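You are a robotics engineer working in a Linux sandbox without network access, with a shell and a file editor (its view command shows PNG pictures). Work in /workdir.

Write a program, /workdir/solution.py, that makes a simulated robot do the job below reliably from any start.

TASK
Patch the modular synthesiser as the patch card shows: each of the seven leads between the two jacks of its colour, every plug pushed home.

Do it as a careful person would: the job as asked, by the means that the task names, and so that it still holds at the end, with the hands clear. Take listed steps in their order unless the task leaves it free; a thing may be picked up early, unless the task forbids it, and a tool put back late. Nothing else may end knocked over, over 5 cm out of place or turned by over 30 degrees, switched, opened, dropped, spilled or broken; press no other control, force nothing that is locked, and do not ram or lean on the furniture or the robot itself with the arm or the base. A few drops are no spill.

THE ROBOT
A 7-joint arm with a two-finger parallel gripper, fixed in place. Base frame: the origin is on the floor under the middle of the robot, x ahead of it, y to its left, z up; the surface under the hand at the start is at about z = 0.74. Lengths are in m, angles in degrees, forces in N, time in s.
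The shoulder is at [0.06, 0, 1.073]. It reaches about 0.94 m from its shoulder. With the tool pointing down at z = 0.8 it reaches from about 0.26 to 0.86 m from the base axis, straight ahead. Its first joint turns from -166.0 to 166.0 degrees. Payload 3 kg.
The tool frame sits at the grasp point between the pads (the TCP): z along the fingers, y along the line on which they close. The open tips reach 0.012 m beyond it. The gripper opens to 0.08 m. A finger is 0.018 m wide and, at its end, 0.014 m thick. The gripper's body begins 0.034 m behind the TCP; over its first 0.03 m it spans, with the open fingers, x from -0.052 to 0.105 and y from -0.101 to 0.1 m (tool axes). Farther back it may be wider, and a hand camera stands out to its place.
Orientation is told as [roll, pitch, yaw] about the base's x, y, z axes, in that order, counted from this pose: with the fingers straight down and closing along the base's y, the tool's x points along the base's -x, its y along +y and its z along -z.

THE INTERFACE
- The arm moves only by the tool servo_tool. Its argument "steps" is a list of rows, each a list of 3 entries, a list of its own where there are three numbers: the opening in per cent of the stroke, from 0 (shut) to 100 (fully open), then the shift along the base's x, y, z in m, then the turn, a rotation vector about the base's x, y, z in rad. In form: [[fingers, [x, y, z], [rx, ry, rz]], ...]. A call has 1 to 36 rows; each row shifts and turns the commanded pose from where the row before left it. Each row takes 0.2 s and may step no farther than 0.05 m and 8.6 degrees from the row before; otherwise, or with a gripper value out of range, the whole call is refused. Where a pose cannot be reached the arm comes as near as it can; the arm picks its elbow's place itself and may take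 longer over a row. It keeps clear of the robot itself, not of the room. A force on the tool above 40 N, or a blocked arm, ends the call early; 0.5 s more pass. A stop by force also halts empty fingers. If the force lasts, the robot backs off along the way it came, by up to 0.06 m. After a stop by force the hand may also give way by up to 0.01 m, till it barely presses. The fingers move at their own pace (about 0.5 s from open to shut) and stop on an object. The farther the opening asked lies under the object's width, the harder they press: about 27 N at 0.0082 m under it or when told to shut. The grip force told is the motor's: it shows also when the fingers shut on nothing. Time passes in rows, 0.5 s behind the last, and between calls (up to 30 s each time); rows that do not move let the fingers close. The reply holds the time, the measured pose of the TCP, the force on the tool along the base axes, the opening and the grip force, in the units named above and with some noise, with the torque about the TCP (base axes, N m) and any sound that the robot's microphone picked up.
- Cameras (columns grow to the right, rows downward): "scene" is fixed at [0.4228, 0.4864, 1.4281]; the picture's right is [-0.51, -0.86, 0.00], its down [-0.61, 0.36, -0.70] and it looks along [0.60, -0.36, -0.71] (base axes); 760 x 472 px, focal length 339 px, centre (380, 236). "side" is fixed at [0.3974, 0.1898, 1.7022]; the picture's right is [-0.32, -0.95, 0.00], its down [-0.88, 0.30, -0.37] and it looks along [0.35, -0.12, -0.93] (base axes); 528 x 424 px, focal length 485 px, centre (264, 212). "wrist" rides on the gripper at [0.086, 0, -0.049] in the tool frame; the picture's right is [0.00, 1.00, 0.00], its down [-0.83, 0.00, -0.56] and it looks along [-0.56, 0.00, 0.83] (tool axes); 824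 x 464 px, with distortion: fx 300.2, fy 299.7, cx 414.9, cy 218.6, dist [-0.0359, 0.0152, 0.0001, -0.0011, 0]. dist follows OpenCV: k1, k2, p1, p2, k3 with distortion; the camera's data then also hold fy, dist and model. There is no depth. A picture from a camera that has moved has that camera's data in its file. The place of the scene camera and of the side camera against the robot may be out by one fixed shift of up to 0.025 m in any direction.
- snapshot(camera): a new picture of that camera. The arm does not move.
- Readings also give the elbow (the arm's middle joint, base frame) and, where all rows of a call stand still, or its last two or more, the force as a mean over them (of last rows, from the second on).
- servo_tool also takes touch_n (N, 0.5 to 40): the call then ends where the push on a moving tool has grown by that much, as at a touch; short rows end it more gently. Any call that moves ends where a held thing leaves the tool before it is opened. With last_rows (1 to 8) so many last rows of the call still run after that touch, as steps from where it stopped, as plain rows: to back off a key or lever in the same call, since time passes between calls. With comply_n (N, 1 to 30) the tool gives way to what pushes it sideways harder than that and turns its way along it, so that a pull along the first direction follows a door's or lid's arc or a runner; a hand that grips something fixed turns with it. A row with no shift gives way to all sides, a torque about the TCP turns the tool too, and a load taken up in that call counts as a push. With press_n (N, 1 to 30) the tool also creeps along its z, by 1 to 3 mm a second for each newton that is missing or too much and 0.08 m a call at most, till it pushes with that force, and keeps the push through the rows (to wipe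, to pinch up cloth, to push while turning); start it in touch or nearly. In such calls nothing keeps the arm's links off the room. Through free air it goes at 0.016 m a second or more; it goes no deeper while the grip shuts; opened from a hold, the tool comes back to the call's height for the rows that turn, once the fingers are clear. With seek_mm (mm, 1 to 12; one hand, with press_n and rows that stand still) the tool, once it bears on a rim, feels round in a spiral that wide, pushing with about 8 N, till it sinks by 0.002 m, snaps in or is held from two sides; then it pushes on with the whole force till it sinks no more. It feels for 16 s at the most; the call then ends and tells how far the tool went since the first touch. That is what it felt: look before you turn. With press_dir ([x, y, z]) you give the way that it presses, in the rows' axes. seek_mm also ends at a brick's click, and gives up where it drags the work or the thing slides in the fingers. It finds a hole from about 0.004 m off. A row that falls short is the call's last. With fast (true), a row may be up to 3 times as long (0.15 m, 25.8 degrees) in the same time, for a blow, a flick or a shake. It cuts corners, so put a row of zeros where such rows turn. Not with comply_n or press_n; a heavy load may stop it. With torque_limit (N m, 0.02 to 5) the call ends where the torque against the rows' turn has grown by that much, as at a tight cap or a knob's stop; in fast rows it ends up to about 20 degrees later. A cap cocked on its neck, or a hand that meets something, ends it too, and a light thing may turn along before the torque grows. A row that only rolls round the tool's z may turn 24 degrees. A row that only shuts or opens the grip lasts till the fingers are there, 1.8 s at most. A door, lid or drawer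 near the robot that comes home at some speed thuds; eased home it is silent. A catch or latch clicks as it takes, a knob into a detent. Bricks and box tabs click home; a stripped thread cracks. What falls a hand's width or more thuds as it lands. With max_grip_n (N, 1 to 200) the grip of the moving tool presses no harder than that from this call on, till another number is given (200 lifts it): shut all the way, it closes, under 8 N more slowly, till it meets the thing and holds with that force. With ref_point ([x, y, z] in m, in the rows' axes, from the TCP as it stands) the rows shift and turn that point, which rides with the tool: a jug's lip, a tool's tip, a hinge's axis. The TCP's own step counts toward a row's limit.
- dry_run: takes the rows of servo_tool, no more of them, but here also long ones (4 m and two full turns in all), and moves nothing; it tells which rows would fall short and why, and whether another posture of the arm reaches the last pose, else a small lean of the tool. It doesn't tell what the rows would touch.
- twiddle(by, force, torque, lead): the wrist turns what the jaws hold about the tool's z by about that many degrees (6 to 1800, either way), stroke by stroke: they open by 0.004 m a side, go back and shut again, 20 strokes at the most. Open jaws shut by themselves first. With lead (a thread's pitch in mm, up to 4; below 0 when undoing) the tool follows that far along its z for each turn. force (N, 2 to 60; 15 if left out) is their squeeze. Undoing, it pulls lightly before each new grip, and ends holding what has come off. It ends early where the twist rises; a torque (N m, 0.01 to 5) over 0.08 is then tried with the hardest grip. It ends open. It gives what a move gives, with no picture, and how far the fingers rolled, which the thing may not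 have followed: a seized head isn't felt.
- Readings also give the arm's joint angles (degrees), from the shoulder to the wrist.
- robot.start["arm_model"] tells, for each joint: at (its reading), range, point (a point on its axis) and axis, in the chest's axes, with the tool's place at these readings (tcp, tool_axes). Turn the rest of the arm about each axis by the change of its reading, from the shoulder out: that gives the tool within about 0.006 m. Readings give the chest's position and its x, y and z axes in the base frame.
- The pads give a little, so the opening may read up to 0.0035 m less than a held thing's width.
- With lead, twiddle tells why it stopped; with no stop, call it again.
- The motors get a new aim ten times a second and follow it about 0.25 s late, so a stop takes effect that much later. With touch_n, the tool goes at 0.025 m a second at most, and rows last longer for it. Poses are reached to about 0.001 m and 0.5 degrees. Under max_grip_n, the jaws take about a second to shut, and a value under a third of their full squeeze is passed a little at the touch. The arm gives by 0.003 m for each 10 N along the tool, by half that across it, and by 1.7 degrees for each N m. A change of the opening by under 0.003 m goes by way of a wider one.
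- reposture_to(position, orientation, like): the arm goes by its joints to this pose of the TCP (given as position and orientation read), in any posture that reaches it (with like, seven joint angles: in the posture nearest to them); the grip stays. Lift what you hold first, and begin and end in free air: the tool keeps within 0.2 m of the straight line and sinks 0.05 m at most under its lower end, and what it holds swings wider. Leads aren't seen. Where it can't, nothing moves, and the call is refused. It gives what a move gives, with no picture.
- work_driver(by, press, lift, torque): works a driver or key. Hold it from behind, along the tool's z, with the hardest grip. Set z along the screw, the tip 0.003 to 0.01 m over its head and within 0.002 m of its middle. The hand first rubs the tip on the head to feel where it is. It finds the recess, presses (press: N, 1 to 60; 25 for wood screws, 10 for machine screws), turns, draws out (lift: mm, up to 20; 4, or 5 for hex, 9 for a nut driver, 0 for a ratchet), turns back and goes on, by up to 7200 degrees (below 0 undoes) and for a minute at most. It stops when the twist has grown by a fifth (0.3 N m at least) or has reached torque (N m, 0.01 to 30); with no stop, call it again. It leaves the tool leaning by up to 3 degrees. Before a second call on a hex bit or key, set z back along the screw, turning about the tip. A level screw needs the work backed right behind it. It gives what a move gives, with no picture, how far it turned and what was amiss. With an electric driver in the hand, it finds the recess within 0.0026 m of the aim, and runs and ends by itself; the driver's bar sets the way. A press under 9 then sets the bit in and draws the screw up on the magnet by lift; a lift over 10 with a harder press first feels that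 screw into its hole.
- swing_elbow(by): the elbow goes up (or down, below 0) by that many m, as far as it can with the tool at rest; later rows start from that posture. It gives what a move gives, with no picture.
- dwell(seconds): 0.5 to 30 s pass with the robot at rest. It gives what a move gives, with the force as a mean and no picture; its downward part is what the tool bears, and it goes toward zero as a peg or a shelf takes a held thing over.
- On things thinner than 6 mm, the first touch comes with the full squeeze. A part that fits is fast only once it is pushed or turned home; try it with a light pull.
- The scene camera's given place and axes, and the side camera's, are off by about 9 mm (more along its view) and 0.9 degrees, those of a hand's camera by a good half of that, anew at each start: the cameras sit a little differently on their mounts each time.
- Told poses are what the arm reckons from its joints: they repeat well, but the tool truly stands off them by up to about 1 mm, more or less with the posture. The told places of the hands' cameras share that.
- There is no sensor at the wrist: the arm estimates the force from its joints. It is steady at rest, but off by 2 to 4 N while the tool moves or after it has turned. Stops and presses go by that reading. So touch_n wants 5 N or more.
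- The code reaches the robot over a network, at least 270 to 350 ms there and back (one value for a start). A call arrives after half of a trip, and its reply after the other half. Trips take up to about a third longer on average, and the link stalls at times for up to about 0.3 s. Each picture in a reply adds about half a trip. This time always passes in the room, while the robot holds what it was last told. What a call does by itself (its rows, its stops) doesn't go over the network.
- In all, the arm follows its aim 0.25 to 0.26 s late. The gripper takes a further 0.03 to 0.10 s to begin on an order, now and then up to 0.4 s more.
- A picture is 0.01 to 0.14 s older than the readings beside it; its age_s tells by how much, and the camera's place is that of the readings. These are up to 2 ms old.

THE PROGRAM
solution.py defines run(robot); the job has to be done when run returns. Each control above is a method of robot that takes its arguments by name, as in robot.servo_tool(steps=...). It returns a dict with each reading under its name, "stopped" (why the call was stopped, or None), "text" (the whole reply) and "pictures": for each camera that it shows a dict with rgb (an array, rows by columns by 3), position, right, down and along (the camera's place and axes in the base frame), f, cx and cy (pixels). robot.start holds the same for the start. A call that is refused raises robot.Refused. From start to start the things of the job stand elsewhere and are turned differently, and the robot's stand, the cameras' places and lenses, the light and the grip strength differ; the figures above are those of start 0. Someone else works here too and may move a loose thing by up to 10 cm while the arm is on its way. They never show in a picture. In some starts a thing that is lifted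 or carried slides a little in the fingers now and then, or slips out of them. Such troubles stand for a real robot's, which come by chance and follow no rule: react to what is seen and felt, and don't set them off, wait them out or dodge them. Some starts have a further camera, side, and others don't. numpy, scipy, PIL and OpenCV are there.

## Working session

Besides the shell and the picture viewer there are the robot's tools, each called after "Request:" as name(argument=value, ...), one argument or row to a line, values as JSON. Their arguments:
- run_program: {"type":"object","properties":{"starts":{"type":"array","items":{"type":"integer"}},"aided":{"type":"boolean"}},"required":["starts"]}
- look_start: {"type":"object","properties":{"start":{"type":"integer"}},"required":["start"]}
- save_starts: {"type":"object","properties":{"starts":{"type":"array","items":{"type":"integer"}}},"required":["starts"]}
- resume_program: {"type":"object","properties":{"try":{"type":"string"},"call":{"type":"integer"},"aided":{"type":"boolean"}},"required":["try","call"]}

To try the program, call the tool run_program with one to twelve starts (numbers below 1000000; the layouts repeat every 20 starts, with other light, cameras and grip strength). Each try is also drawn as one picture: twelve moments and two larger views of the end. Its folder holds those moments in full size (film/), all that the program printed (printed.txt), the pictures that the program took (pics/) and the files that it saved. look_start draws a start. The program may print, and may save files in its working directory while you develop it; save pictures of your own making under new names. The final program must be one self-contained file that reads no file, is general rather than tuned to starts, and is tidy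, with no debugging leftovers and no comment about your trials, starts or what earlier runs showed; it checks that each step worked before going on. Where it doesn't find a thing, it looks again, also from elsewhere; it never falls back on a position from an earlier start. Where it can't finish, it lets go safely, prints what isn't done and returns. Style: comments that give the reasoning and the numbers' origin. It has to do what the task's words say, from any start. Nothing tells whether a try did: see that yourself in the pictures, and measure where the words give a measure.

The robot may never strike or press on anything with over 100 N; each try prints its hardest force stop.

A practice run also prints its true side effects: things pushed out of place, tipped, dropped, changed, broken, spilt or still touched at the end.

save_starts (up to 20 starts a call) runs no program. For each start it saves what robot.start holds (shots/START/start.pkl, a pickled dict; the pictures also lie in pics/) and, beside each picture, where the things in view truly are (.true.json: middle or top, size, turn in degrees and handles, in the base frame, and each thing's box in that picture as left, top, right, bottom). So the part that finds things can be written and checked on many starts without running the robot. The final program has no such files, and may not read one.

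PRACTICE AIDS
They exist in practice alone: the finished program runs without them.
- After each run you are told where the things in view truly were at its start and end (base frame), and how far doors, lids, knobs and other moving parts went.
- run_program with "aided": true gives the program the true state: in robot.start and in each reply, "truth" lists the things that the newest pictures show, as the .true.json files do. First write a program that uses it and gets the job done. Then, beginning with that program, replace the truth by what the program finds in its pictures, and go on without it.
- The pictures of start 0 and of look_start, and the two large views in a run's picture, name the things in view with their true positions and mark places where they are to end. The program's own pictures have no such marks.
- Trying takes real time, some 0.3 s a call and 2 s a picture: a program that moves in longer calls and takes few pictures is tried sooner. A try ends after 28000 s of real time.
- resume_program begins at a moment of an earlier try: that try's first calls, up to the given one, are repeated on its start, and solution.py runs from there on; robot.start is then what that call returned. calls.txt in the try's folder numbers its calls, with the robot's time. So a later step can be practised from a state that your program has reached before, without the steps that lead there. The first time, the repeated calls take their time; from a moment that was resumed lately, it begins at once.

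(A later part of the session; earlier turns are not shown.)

```bash
cd /workdir; for k in 17 9 19; do echo == $k; sed -E 's/ w=[0-9]+//; s/ f=\[[^]]*\] g=[0-9.]+//; s/ p=\[[^]]*\] o=\[[^]]*\]//; s/\{.position.*\}//' runs/009_start$k/log.txt | grep -v 'dry_run' | cut -c1-190; done; grep dry_run runs/009_start19/log.txt | head -3
```

```text
== 17
   #1 servo[5] t=4.4 q=[8, -26, -11, 147, -8, 38, 6] e=[-0.01, -0.02, 1.39]  
   #2 snap wrist
JACK ('back', 4)
   #3 repos[0] t=8.5 q=[0, 2, -4, 123, 0, 75, 0] e=[0.15, -0.01, 1.39]  
   #4 servo[15] t=12.4 q=[14, -38, -25, 158, 38, 39, -87] e=[-0.06, -0.07, 1.37]  
   #5 servo[7] t=15.4 q=[39, 29, -36, 126, 132, 25, -128] e=[0.26, 0.1, 1.32]  
   #7 servo[2] t=17.1 q=[34, 43, -34, 112, 130, 27, -122] e=[0.3, 0.11, 1.26]  
   #8 servo[6] t=19.3 q=[42, 0, -38, 141, 61, 8, -71] e=[0.14, 0.01, 1.39]  
JACK ('front', 0)
   #9 repos[0] t=22.8 q=[2, 2, -6, 123, 0, 75, 0] e=[0.15, -0.0, 1.39]  
   #10 servo[5] t=24.8 q=[-3, 37, 0, 110, 0, 78, 0] e=[0.31, -0.01, 1.28]  
   #11 servo[16] t=28.8 q=[-13, 4, 15, 133, 77, 30, -110] e=[0.16, -0.0, 1.38]  
   #12 servo[9] t=31.9 q=[-38, 50, 59, 126, 43, -32, -76] e=[0.32, -0.11, 1.24]  
   #14 servo[2] t=33.8 q=[-26, 50, 40, 127, 16, -32, -47] e=[0.34, -0.08, 1.23]  
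   #15 servo[6] t=36.0 q=[-83, 12, 85, 146, -4, 0, -18] e=[0.15, -0.06, 1.38]  
JACK ('back', 7)
   #16 repos[0] t=39.5 q=[-8, 2, 5, 123, 0, 75, 1] e=[0.15, -0.01, 1.39]  
   #17 servo[15] t=43.4 q=[6, -34, -31, 153, 36, 49, -96] e=[-0.05, -0.06, 1.37]  
   #18 servo[7] t=45.6 q=[27, 28, -34, 127, 123, 30, -130] e=[0.27, 0.06, 1.32]  
   #20 servo[2] t=47.2 q=[24, 41, -32, 113, 123, 32, -124] e=[0.32, 0.07, 1.26]  
   #21 servo[6] t=49.3 q=[35, 0, -36, 141, 60, 11, -73] e=[0.14, -0.0, 1.39]  
JACK ('front', 3)
   #22 repos[0] t=52.1 q=[0, 2, -4, 123, 1, 75, 0] e=[0.15, -0.0, 1.39]  
   #23 servo[5] t=54.1 q=[-3, 37, 0, 110, 0, 78, 0] e=[0.31, -0.01, 1.28]  
   #24 servo[16] t=58.2 q=[-15, 4, 11, 133, 74, 34, -112] e=[0.16, -0.01, 1.38]  
   #25 servo[11] t=61.8 q=[-35, 40, 45, 132, 29, -33, -48] e=[0.3, -0.09, 1.28]  
   #27 servo[2] t=63.7 q=[-11, 37, 14, 132, 1, -33, -12] e=[0.31, -0.03, 1.28]  ['out of reach, approached as far as the arm can: row 2 (row 2: joint 6 at its end (1 is at the shoulder); sho
   #28 servo[5] t=64.7 q=[-12, 36, 14, 134, 0, -33, -12] e=[0.31, -0.03, 1.28]  ['out of reach, approached as far as the arm can: row 1 (row 1: joint 6 at its end (1 is at the shoulder); sho
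JACK ('front', 1)
   #29 repos[0] t=68.4 q=[-8, 2, 4, 123, 0, 75, 1] e=[0.15, -0.01, 1.39]  
   #30 servo[5] t=70.2 q=[-3, 37, 0, 110, 1, 78, 0] e=[0.32, -0.01, 1.27]  
   #31 servo[17] t=74.5 q=[-13, 4, 13, 134, 76, 31, -111] e=[0.16, -0.0, 1.38]  
   #32 servo[11] t=77.5 q=[-20, 38, 36, 130, 31, -33, -40] e=[0.31, -0.04, 1.28]  
   #34 servo[2] t=79.5 q=[7, 38, 1, 130, 1, -33, -2] e=[0.32, 0.03, 1.27]  ['out of reach, approached as far as the arm can: row 2 (row 2: joint 6 at its end (1 is at the shoulder); short by
   #35 servo[6] t=80.5 q=[5, 36, 4, 132, 3, -33, -4] e=[0.31, 0.03, 1.28]  ['out of reach, approached as far as the arm can: row 1 (row 1: joint 6 at its end (1 is at the shoulder); short by
JACK ('back', 11)
   #36 repos[0] t=84.1 q=[0, 2, -3, 123, 0, 75, 1] e=[0.15, -0.0, 1.39]  
   #37 servo[15] t=88.1 q=[-4, -21, -36, 140, 38, 63, -109] e=[0.01, -0.04, 1.39]  
   #38 servo[7] t=90.4 q=[7, 28, -26, 123, 115, 31, -129] e=[0.28, -0.01, 1.32]  
   #40 servo[2] t=92.0 q=[6, 40, -24, 110, 115, 31, -125] e=[0.33, -0.01, 1.26]  
   #41 servo[6] t=94.2 q=[18, 0, -26, 140, 62, 12, -76] e=[0.14, -0.01, 1.39]  
JACK ('front', 9)
   #42 repos[0] t=97.1 q=[-6, 2, 2, 123, 0, 75, 1] e=[0.15, -0.01, 1.39]  
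   #43 servo[5] t=99.0 q=[-3, 37, 0, 110, 0, 78, 0] e=[0.31, -0.01, 1.28]  
   #44 servo[16] t=103.1 q=[-21, 5, 6, 131, 68, 41, -114] e=[0.17, -0.03, 1.38]  
   #45 servo[12] t=106.5 q=[3, 27, -12, 116, 140, 10, -139] e=[0.28, -0.01, 1.32]  
   #47 servo[2] t=108.0 q=[5, 35, -15, 114, 148, 16, -145] e=[0.31, -0.0, 1.29]  
   #48 servo[6] t=110.9 q=[-7, 0, 4, 145, 35, -1, -35] e=[0.14, -0.0, 1.39]  
{'stopped': None, 'text': 'every row is in reach', 'every row is in reach': '', 'truth': [{'name': 'red modular lead', 'centre': [0.824, 0.301, 0.743], 'corners': [[0.789, 0.362, 0.742], [0.
{'stopped': None, 'text': 'would fall short: row 8, 9, 10, 11, 12, 13, 14 (row 8: the arm is stretched; short by 0.008 m and 1.0 degrees; no clear posture reaches the last pose from here)', 
== 9
   #1 servo[4] t=4.1 q=[-2, -40, 11, 157, 1, 42, 17] e=[-0.08, 0.02, 1.37]  
   #2 snap wrist
JACK ('back', 4)
   #3 repos[0] t=7.7 q=[5, -9, 0, 136, 5, 73, 12] e=[0.09, 0.0, 1.4]  
   #4 servo[15] t=11.8 q=[12, -56, -7, 174, 42, 32, -69] e=[-0.15, -0.06, 1.32]  
   #5 servo[7] t=14.4 q=[35, 20, -24, 132, 163, 16, -157] e=[0.23, 0.08, 1.34]  
   #7 servo[2] t=16.1 q=[30, 32, -22, 120, 158, 18, -149] e=[0.28, 0.09, 1.3]  
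   #8 servo[6] t=19.0 q=[5, -9, 10, 155, 50, -2, -44] e=[0.09, 0.02, 1.4]  
JACK ('front', 0)
   #9 repos[0] t=21.8 q=[3, -9, 1, 136, 6, 72, 12] e=[0.09, 0.0, 1.4]  
   #10 servo[5] t=23.8 q=[5, 28, -2, 126, 11, 70, 6] e=[0.28, 0.02, 1.31]  
   #11 servo[16] t=27.9 q=[23, -4, -9, 143, 92, 18, -112] e=[0.12, 0.01, 1.39]  
   #12 servo[9] t=30.6 q=[59, 31, -38, 120, 150, 11, -130] e=[0.21, 0.16, 1.31]  
   #14 servo[2] t=32.2 q=[59, 40, -37, 118, 156, 17, -132] e=[0.23, 0.19, 1.27]  
   #15 servo[6] t=35.1 q=[119, 32, -99, 146, 88, 24, -66] e=[0.06, 0.18, 1.35]  
JACK ('back', 7)
   #16 repos[0] t=39.3 q=[8, -10, -3, 136, 5, 72, 13] e=[0.09, -0.0, 1.4]  
   #17 servo[15] t=43.2 q=[13, -64, -33, 174, 11, 38, -62] e=[-0.18, -0.1, 1.27]  
   #18 servo[7] t=46.3 q=[36, 18, -34, 138, 147, 22, -146] e=[0.22, 0.06, 1.35]  
   #20 servo[2] t=47.8 q=[32, 32, -31, 127, 143, 26, -139] e=[0.28, 0.08, 1.3]  
   #21 servo[6] t=50.4 q=[15, -11, -5, 157, 49, -2, -49] e=[0.08, -0.0, 1.4]  
JACK ('front', 3)
   #22 repos[0] t=53.2 q=[4, -10, 0, 136, 5, 72, 12] e=[0.09, 0.0, 1.4]  
   #23 servo[5] t=55.1 q=[5, 29, -1, 126, 11, 70, 6] e=[0.28, 0.02, 1.31]  
   #24 servo[17] t=59.3 q=[22, -6, -14, 146, 88, 21, -112] e=[0.11, -0.0, 1.4]  
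   #25 servo[11] t=62.6 q=[71, 36, -54, 127, 151, 13, -118] e=[0.2, 0.19, 1.3]  
   #27 servo[2] t=64.2 q=[69, 46, -50, 125, 157, 20, -117] e=[0.21, 0.22, 1.26]  
   #28 servo[5] t=67.5 q=[43, 2, -27, 129, 155, -17, -144] e=[0.15, 0.03, 1.39]  
JACK ('front', 1)
   #29 repos[0] t=73.2 q=[7, -10, -2, 136, 5, 72, 13] e=[0.09, 0.0, 1.4]  
   #30 servo[5] t=75.1 q=[5, 29, -2, 126, 11, 70, 6] e=[0.28, 0.02, 1.31]  
   #31 servo[16] t=79.1 q=[23, -5, -11, 144, 90, 18, -112] e=[0.12, 0.01, 1.39]  
   #32 servo[11] t=82.6 q=[75, 41, -53, 121, 149, 9, -108] e=[0.19, 0.22, 1.28]  
   #34 servo[2] t=84.1 q=[77, 53, -53, 120, 153, 16, -103] e=[0.19, 0.26, 1.22]  
   #35 servo[6] t=86.8 q=[26, 4, -4, 128, 143, -19, -128] e=[0.15, 0.04, 1.38]  
JACK ('back', 11)
   #36 repos[0] t=91.4 q=[8, -9, -3, 136, 5, 73, 13] e=[0.09, -0.0, 1.4]  
   #37 servo[15] t=95.3 q=[5, -62, -46, 165, 4, 51, -74] e=[-0.18, -0.08, 1.27]  
   #38 servo[7] t=99.1 q=[15, 16, -27, 140, 137, 26, -147] e=[0.22, 0.0, 1.36]  
   #40 servo[2] t=100.8 q=[13, 30, -26, 128, 137, 28, -142] e=[0.28, 0.02, 1.31]  
   #41 servo[6] t=103.3 q=[6, -12, -3, 158, 54, 0, -56] e=[0.07, -0.0, 1.4]  
JACK ('front', 9)
   #42 repos[0] t=106.8 q=[5, -10, 0, 136, 5, 73, 12] e=[0.09, 0.0, 1.4]  
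   #43 servo[5] t=108.6 q=[4, 29, 0, 126, 10, 70, 6] e=[0.28, 0.01, 1.31]  
   #44 servo[16] t=112.6 q=[16, -10, -21, 148, 78, 28, -113] e=[0.09, -0.02, 1.4]  
   #45 servo[12] t=115.9 q=[49, 26, -50, 133, 157, 16, -136] e=[0.23, 0.1, 1.33]  
   #47 servo[2] t=117.4 q=[46, 36, -47, 132, 160, 23, -133] e=[0.26, 0.13, 1.29]  
   #48 servo[6] t=119.8 q=[120, 3, -114, 132, 155, -16, -141] e=[0.13, 0.02, 1.39]  
{'stopped': None, 'text': 'every row is in reach', 'every row is in reach': '', 'truth': [{'name': 'red modular lead', 'centre': [0.802, 0.306, 0.743], 'corners': [[0.78, 0.374, 0.742], [0.7
{'stopped': None, 'text': 'would fall short: row 4, 5, 6, 7, 8, 9, 10, 11, 12, 13, 14 (row 4: joint 3, 5, 6 at its end (1 is at the shoulder); short by 0.012 m and 1.0 degrees; no clear post
== 19
   #1 servo[4] t=4.1 q=[5, -54, -12, 164, -14, 48, 11] e=[-0.15, -0.04, 1.32]  
   #2 snap wrist
JACK ('back', 4)
   #3 repos[0] t=8.0 q=[-15, -18, 6, 144, 2, 73, 0] e=[0.05, 0.01, 1.4]  
   #4 servo[15] t=12.0 q=[-19, -64, -9, 173, 40, 59, -87] e=[-0.18, 0.07, 1.28]  
   #5 servo[7] t=13.1 q=[-28, -58, 3, 174, 54, 58, -95] e=[-0.14, 0.11, 1.31]  ["out of reach, approached as far as the arm can: row 1 (row 1: the arm would meet the robot's body; short by 0
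   #7 servo[8] t=16.0 q=[-14, 25, 9, 130, 155, 20, -170] e=[0.26, -0.04, 1.33]  
   #8 servo[6] t=18.3 q=[-20, -20, 22, 160, 74, 12, -78] e=[0.04, 0.04, 1.4]  
JACK ('front', 0)
   #9 repos[0] t=21.2 q=[-15, -18, 6, 144, 2, 73, 0] e=[0.04, 0.01, 1.4]  
   #10 servo[5] t=23.2 q=[-14, 24, 5, 135, -1, 66, 2] e=[0.26, -0.04, 1.33]  
   #11 servo[16] t=27.4 q=[20, -15, -22, 154, 79, 23, -113] e=[0.06, -0.03, 1.4]  
   #12 servo[9] t=30.2 q=[40, 17, -29, 135, 152, 16, -150] e=[0.21, 0.07, 1.35]  
   #14 servo[2] t=31.9 q=[40, 26, -29, 134, 157, 25, -150] e=[0.24, 0.1, 1.32]  
   #15 servo[6] t=34.7 q=[18, -18, -10, 162, 52, 1, -59] e=[0.05, -0.02, 1.4]  
JACK ('back', 7)
   #16 repos[0] t=37.4 q=[-14, -18, 5, 144, 2, 73, 0] e=[0.04, 0.01, 1.4]  
   #17 servo[15] t=41.3 q=[-8, -63, -38, 168, 12, 57, -81] e=[-0.2, -0.02, 1.27]  
   #18 servo[7] t=44.2 q=[5, 11, -19, 145, 132, 27, -151] e=[0.2, -0.01, 1.37]  
   #20 servo[2] t=45.9 q=[4, 25, -18, 133, 133, 30, -148] e=[0.27, -0.01, 1.33]  
   #21 servo[6] t=48.3 q=[-3, -19, -3, 161, 63, 9, -76] e=[0.03, -0.0, 1.4]  
JACK ('front', 3)
   #22 repos[0] t=51.1 q=[-15, -18, 5, 144, 2, 73, -1] e=[0.04, 0.01, 1.4]  
   #23 servo[5] t=53.0 q=[-14, 24, 5, 135, -1, 66, 2] e=[0.26, -0.04, 1.33]  
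   #24 servo[16] t=57.1 q=[16, -16, -25, 154, 72, 28, -113] e=[0.05, -0.04, 1.4]  
   #25 servo[11] t=60.2 q=[42, 16, -40, 138, 159, 17, -152] e=[0.21, 0.06, 1.36]  
   #27 servo[2] t=61.9 q=[39, 26, -35, 137, 162, 24, -150] e=[0.24, 0.09, 1.33]  
   #28 servo[5] t=64.3 q=[46, -12, -44, 140, 153, -15, -158] e=[0.1, -0.04, 1.39]  
JACK ('front', 1)
   #29 repos[0] t=69.2 q=[-14, -18, 4, 144, 2, 73, 0] e=[0.04, 0.01, 1.4]  
   #30 servo[5] t=71.2 q=[-13, 24, 4, 135, -1, 66, 2] e=[0.26, -0.04, 1.33]  
   #31 servo[17] t=75.5 q=[17, -16, -21, 154, 78, 25, -114] e=[0.06, -0.03, 1.4]  
   #32 servo[11] t=78.6 q=[65, 25, -54, 135, 158, 16, -136] e=[0.19, 0.13, 1.34]  
   #34 servo[2] t=80.2 q=[65, 38, -51, 135, 161, 25, -130] e=[0.22, 0.18, 1.29]  
   #35 servo[6] t=82.8 q=[150, 20, -138, 159, 76, 6, -62] e=[0.04, 0.07, 1.39]  
JACK ('back', 11)
   #36 repos[0] t=88.7 q=[-14, -18, 5, 145, 2, 73, 0] e=[0.04, 0.01, 1.4]  
   #37 servo[15] t=92.8 q=[-10, -49, -48, 154, 12, 64, -97] e=[-0.15, -0.03, 1.32]  
   #38 servo[7] t=95.0 q=[73, -63, -102, 150, 46, -30, -110] e=[0.05, -0.3, 1.2]  
   #40 servo[2] t=96.9 q=[86, -67, -111, 138, 38, -30, -105] e=[0.11, -0.31, 1.17]  
   #41 servo[6] t=99.4 q=[9, -21, -24, 162, 46, 5, -67] e=[0.02, -0.04, 1.39]  
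JACK ('front', 9)
   #42 repos[0] t=102.1 q=[-15, -18, 5, 144, 2, 73, -1] e=[0.04, 0.01, 1.4]  
   #43 servo[5] t=104.0 q=[-14, 24, 5, 135, -1, 66, 2] e=[0.26, -0.04, 1.33]  
   #44 servo[17] t=108.3 q=[8, -15, -31, 152, 63, 37, -116] e=[0.05, -0.04, 1.4]  
   #45 servo[12] t=111.5 q=[22, 16, -39, 139, 147, 20, -145] e=[0.22, 0.01, 1.36]  
   #47 servo[2] t=113.2 q=[20, 26, -36, 138, 152, 29, -147] e=[0.26, 0.02, 1.33]  
   #48 servo[6] t=115.2 q=[36, -12, -43, 141, 146, -16, -149] e=[0.09, -0.05, 1.4]  
{'stopped': None, 'text': 'every row is in reach', 'every row is in reach': '', 'truth': [{'name': 'red modular lead', 'centre': [0.77, 0.269, 0.743], 'corners': [[0.743, 0.187, 0.745], [0.7
{'stopped': None, 'text': 'would fall short: row 4, 5, 6, 7, 8, 9, 10, 11, 12, 13, 14 (row 4: joint 5, 6 at its end (1 is at the shoulder); short by 0.009 m and 1.0 degrees; no clear posture
   #6 dry_run every row is in reach
   #13 dry_run every row is in reach
   #19 dry_run every row is in reach
```

```bash
cd /workdir; ls; ls dev dev/src runs; cat dev/build.sh; cat dev/src/10_geometry.py dev/src/20_panel.py
```

```text
dev
pics
runs
shots
solution.py
start0
dev:
ba0.py
base0.py
build.sh
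cal8.pkl
debug.py
e1.py
e2.py
e3.py
e4.py
e5.py
e6.py
e7.py
geo.py
kin.py
lib.py
mont.py
src
t1.py
t2.py
t3.py
t4.py
t5.py
t6.py
t7.py
t8.py

dev/src:
10_geometry.py
20_panel.py
25_colour.py
30_card.py
50_arm.py

runs:
002_start0
003_start0
004_start0
005_start0
006_start0
007_start0
008_start1
008_start10
008_start16
008_start19
008_start2
008_start7
009_start17
009_start19
009_start9
#!/bin/bash
# build.sh [extra files]: sources + extras + the logging wrapper
cd /workdir; cat dev/src/*.py "$@" dev/debug.py > solution.py; python3 -m py_compile solution.py && rm -rf __pycache__
import copy

import cv2
import numpy as np
from scipy.optimize import least_squares
from scipy.spatial.transform import Rotation

MM = 0.001
UP = np.array([0.0, 0.0, 1.0])
TABLE_Z = 0.74                  # from the robot's description
PANEL_Z = TABLE_Z + 50 * MM     # the case is 50 mm high


# ---------------------------------------------------------------- geometry

def turn(axis, degrees):
    return Rotation.from_euler(axis, degrees, degrees=True).as_matrix()


def heading(degrees):
    """The level unit vector at this angle from the base's x."""
    return np.array([np.cos(np.radians(degrees)), np.sin(np.radians(degrees)), 0.0])


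def bearing(vector):
    return np.degrees(np.arctan2(vector[1], vector[0]))


def wrap(degrees):
    return (degrees + 180.0) % 360.0 - 180.0


def norm(vector):
    return np.linalg.norm(vector, axis=-1)


def raised(point, z):
    return np.array([point[0], point[1], z])


FINGERS_DOWN = np.diag([-1.0, 1.0, -1.0])


def attitude(yaw, lean):
    """Tool axes (columns).  The camera's side faces away from heading(yaw);
    a positive lean tips the fingers towards that side and lifts the camera."""
    return turn('z', yaw) @ turn('y', lean) @ FINGERS_DOWN


class Frame:
    """Origin and axes (columns) in the base frame."""

    def __init__(self, origin, axes):
        self.origin = np.array(origin, float)
        self.axes = np.array(axes, float)

    @classmethod
    def facing(cls, origin, yaw, tilt=0.0):
        """As seen by one who looks along yaw: u to the right, v away (tilted up), w out of the plane."""
        return cls(origin, turn('z', yaw - 90.0) @ turn('x', tilt))

    @property
    def yaw(self):
        return wrap(bearing(self.axes[:, 0]) + 90.0)

    def world(self, points):
        return self.origin + np.asarray(points, float) @ self.axes.T

    def local(self, points):
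        return (np.asarray(points, float) - self.origin) @ self.axes

    def nudged(self, step):
        """Shifted by step[:3] and turned by the rotation vector step[3:], both in its own axes."""
        return Frame(self.world(step[:3]), self.axes @ Rotation.from_rotvec(step[3:]).as_matrix())


class Grid:
    """A raster on a frame's u-v plane: columns run along u, rows against v."""

    def __init__(self, u_range, v_range, pitch):
        self.left, self.top, self.pitch = u_range[0], v_range[1], pitch
        self.shape = (round((v_range[1] - v_range[0]) / pitch) + 1, round((u_range[1] - u_range[0]) / pitch) + 1)

    def point(self, column, row):
        return np.stack([self.left + column * self.pitch, self.top - row * self.pitch, 0.0 * column], -1)

    def points(self):
        rows, columns = np.indices(self.shape)
        return self.point(columns, rows)

    def cell(self, points):
        points = np.asarray(points)
        return np.stack([points[..., 0] - self.left, self.top - points[..., 1]], -1) / self.pitch


class View:
    """A picture and the camera that took it."""

    def __init__(self, picture):
        self.rgb = np.ascontiguousarray(picture['rgb'][..., :3]).astype(np.float32)
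        self.told = Frame(picture['position'], np.transpose([picture['right'], picture['down'], picture['along']]))
        self.camera = self.told
        self.focal = np.array([picture['f'], picture.get('fy', picture['f'])])
        self.centre = np.array([picture['cx'], picture['cy']])
        self.distortion = picture.get('dist', [0.0] * 5)

    def mounted(self, error):
        """The same picture, with the camera where it truly sits on its mount."""
        view = copy.copy(self)
        view.camera = self.told.nudged(error)
        return view

    def project(self, points):
        """Pixels of base-frame points; those behind the lens land far outside the picture."""
        seen = self.camera.local(points)
        depth = np.maximum(seen[..., 2], 0.3 * np.abs(seen[..., :2]).max(-1) + 1e-6)
        x, y = seen[..., 0] / depth, seen[..., 1] / depth
        k1, k2, p1, p2, k3 = self.distortion
        r2 = x * x + y * y
        gain = 1 + r2 * (k1 + r2 * (k2 + r2 * k3))
        bent = np.stack([x * gain + 2 * p1 * x * y + p2 * (r2 + 2 * x * x),
                         y * gain + 2 * p2 * x * y + p1 * (r2 + 2 * y * y)], -1)
        return self.centre + self.focal * bent

    def sample(self, points, image=None):
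        """The picture (or a map of it) at a 2-D array of base-frame points; 0 outside."""
        pixels = self.project(points).astype(np.float32)
        return cv2.remap(self.rgb if image is None else image, pixels, None, cv2.INTER_LINEAR)


def blur(image, sigma):
    return cv2.GaussianBlur(image, (0, 0), sigma)


def peak(scores):
    """(height, column, row) of a score map's best cell, refined by a parabola through its neighbours."""
    row, column = np.unravel_index(np.argmax(scores), scores.shape)

    def refined(line, i):
        if not 0 < i < len(line) - 1:
            return float(i)
        return i + 0.5 * (line[i - 1] - line[i + 1]) / min(line[i - 1] + line[i + 1] - 2 * line[i], -1e-9)

    return scores[row, column], refined(scores[row], column), refined(scores[:, column], row)


# ---------------------------------------------------------------- the synthesiser
# Sizes were measured on rectified close-ups.  The panel's frame has its origin in
# the middle of the face, u from SEQ to AMP, and v from the jacks to the knobs.

MODULE = 56 * MM
MODULE_TINTS = [(215, 215, 208), (228, 220, 170), (215, 215, 208), (185, 210, 212), (228, 220, 170), (215, 215, 208)]
MODULE_US = (np.arange(6) - 2.5) * MODULE
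CASE = np.array([181, 69]) * MM                 # half its length and depth, cheeks included
ROW_V = {'back': -9 * MM, 'front': -43 * MM}
JACKS = ([('back', column) for column in (0, 1, 2, 4, 5, 6, 7, 8, 10, 11)]
         + [('front', column) for column in (0, 1, 2, 3, 4, 5, 6, 7, 9, 11)])
SCREWS = [(u + side * 20.17 * MM, end * 60.65 * MM, 0.0) for u in MODULE_US for side in (-1, 1) for end in (-1, 1)]


def jack_point(jack):
    row, column = jack
    return np.array([(column - 5.5) * MODULE / 2, ROW_V[row], 0.0])


class Sketch:
    """A drawing of something flat on a grid, with soft edges."""

    def __init__(self, grid, colour):
        self.points, self.pitch = grid.points()[..., :2], grid.pitch
        self.image = np.full(grid.shape + (3,), colour, np.float32)

    def _paint(self, outside, colour):
        cover = np.clip(0.5 - outside / self.pitch, 0, 1)[..., None]
        self.image += (cover * (np.array(colour) - self.image)).astype(np.float32)

    def box(self, middle, half, colour):
        self._paint((np.abs(self.points - middle[:2]) - half).max(-1), colour)

    def disc(self, middle, radius, colour):
        self._paint(norm(self.points - middle[:2]) - radius, colour)


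def sketch_panel(grid):
    sketch = Sketch(grid, (190, 160, 110))
    sketch.box((0, 0), CASE - 1 * MM, (95, 60, 35))
    sketch.box((0, 0), (3 * MODULE, 66.3 * MM), (55, 55, 50))
    for number, (u, tint) in enumerate(zip(MODULE_US, MODULE_TINTS)):
        sketch.box((u, 0), (27.7 * MM, 64.25 * MM), tint)
        sketch.box((u, -41 * MM), (25.6 * MM, 15.3 * MM), 70)
        sketch.box((u, 52 * MM), (13 * MM, 4 * MM), 0.7 * np.array(tint))      # the module's name
        for side, radius in ([(0, 10.5)] if number in (2, 3) else [(-14, 6), (14, 6)]):
            sketch.disc((u + side * MM, 24 * MM), radius * MM, 45)              # its knobs
    for screw in SCREWS:
        sketch.disc(screw, 2.6 * MM, 95)
    for jack in JACKS:
        u, v, _ = jack_point(jack)
        sketch.box((u, v + 10 * MM), (9 * MM, 3 * MM), 150)                     # its label
        sketch.disc((u, v), 4.1 * MM, 140)
        sketch.disc((u, v), 2.1 * MM, 35)
    return sketch.image


def spot_panel(view):
    """(score, frame) of the best match of the panel's sketch anywhere before the robot."""
    pitch = 4 * MM
    outline = Grid((-0.18, 0.18), (-0.064, 0.064), pitch)
    pattern = blur(sketch_panel(outline), 0.8)
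    area = Grid((-0.7, 0.7), (0.3, 1.05), pitch)
    points, soft = area.points(), blur(view.rgb, 0.8)
    best = (-1.0, None)
    for yaw in range(-100, 101, 3):
        plane = Frame.facing((0, 0, PANEL_Z), yaw)
        image = view.sample(plane.world(points), soft)
        score, column, row = peak(cv2.matchTemplate(image, pattern, cv2.TM_CCOEFF_NORMED))
        if score > best[0]:
            best = (score, Frame.facing(plane.world(area.point(column, row) - outline.point(0, 0)), yaw))
    return best


# Flat, sharply printed spots, each with the half size of the patch that is matched:
# the screws, the rear corners of neighbouring output boxes, and the jacks.
LANDMARKS = ([(screw, (5 * MM, 5 * MM)) for screw in SCREWS]
             + [((u, -25.7 * MM, 0.0), (7 * MM, 3.5 * MM)) for u in MODULE_US[1:] - MODULE / 2]
             + [(jack_point(jack), (5 * MM, 5 * MM)) for jack in JACKS])
FINE_GRID = Grid((-0.2, 0.2), (-0.095, 0.095), 0.5 * MM)
FINE_SKETCH = blur(sketch_panel(FINE_GRID)[..., 1], 1.2)


def find_landmarks(view, panel, reach):
    """Panel points and the pixels that show them, when the panel's frame is right to within reach."""
    image = view.sample(panel.world(FINE_GRID.points()))[..., 1]
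    radius, near = round(reach / FINE_GRID.pitch), 6
    margin = radius + near
    maps = []
    for point, half in LANDMARKS:
        column, row = np.rint(FINE_GRID.cell(point)).astype(int)
        wide, high = np.rint(np.array(half) / FINE_GRID.pitch).astype(int)
        patch = FINE_SKETCH[row - high:row + high + 1, column - wide:column + wide + 1]
        around = image[row - high - margin:row + high + margin + 1, column - wide - margin:column + wide + margin + 1]
        maps.append(cv2.matchTemplate(around, patch, cv2.TM_CCOEFF_NORMED))
    # The shift that most landmarks agree on rules out look-alikes; each is then sought near that shift.
    agreement = blur(sum(cv2.dilate(np.clip(scores - 0.3, 0, 1), np.ones((7, 7))) for scores in maps), 1.5)
    left, top = np.rint(peak(agreement[near:-near, near:-near])[1:]).astype(int)
    points, found = [], []
    for (point, _), scores in zip(LANDMARKS, maps):
        score, column, row = peak(scores[top:top + 2 * near + 1, left:left + 2 * near + 1])
        if score > 0.7 and 0 < column < 2 * near and 0 < row < 2 * near:
            points.append(point)
            found.append(point + FINE_GRID.pitch * np.array([left + column - margin, margin - top - row, 0]))
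    return np.reshape(points, (-1, 3)), view.project(panel.world(np.reshape(found, (-1, 3))))


PIXEL_NOISE = 0.35
POSE_SPREAD = np.repeat([1 * MM, np.radians(1.0)], 3)       # units of a 6-vector of shift and turn


def calibrate(views, panel):
    """Fits the panel's frame and the camera's error on its mount to pictures from varied attitudes.

    Returns the frame, the error and the number of landmarks that fit in each picture.
    """
    mount_spread = np.repeat([8.0, 0.7], 3) * POSE_SPREAD   # the mount is off by about 5 mm and 0.5 degrees
    arm_spread = np.repeat([0.5, 0.08], 3) * POSE_SPREAD    # the arm's own error differs with its posture
    level_spread = np.array([50, 50, 0.7, 0.1, 0.1, 10]) * POSE_SPREAD
    start = Frame.facing(raised(panel.origin, PANEL_Z), panel.yaw)
    values = np.zeros((2 + len(views), 6))

    def placed(values):
        frame, mount = start.nudged(values[0] * level_spread), values[1] * mount_spread
        return frame, mount, [view.mounted(mount + own * arm_spread) for view, own in zip(views, values[2:])]

    def misses(values):
        frame, _, cameras = placed(values.reshape(-1, 6))
        return [(camera.project(frame.world(points)) - pixels) / PIXEL_NOISE
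                for camera, (points, pixels) in zip(cameras, matches)]

    def residuals(values):
        return np.concatenate([softened(miss).ravel() for miss in misses(values)] + [values])

    for reach in (20 * MM, 12 * MM, 2 * MM):
        panel, mount, cameras = placed(values)
        matches = [find_landmarks(camera, panel, reach) for camera in cameras]
        values = least_squares(residuals, values.ravel(), x_scale='jac', max_nfev=25).x.reshape(-1, 6)
    panel, mount, _ = placed(values)
    return panel, mount, [int((norm(miss) < 3).sum()) for miss in misses(values)]


def softened(miss):
    """Residuals that grow only as a root beyond the noise, so that a false match weighs little."""
    return miss / (1 + (miss ** 2).sum(-1, keepdims=True) / 2) ** 0.3


def refind_panel(view, panel):
    """The panel's frame as this one picture shows it, or None.

    It takes up the arm's error in the present posture, which a fixed frame would not.
    """
    spread = np.array([5, 5, 2, 0.12, 0.12, 0.3]) * POSE_SPREAD
    values = np.zeros(6)

    def misses(values):
        return (view.project(panel.nudged(values * spread).world(points)) - pixels) / PIXEL_NOISE

    for reach in (8 * MM, 1 * MM):
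        points, pixels = find_landmarks(view, panel.nudged(values * spread), reach)
        values = least_squares(lambda x: np.append(softened(misses(x)), x), values, x_scale='jac').x
    return panel.nudged(values * spread) if (norm(misses(values)) < 4).sum() >= 6 else None
```

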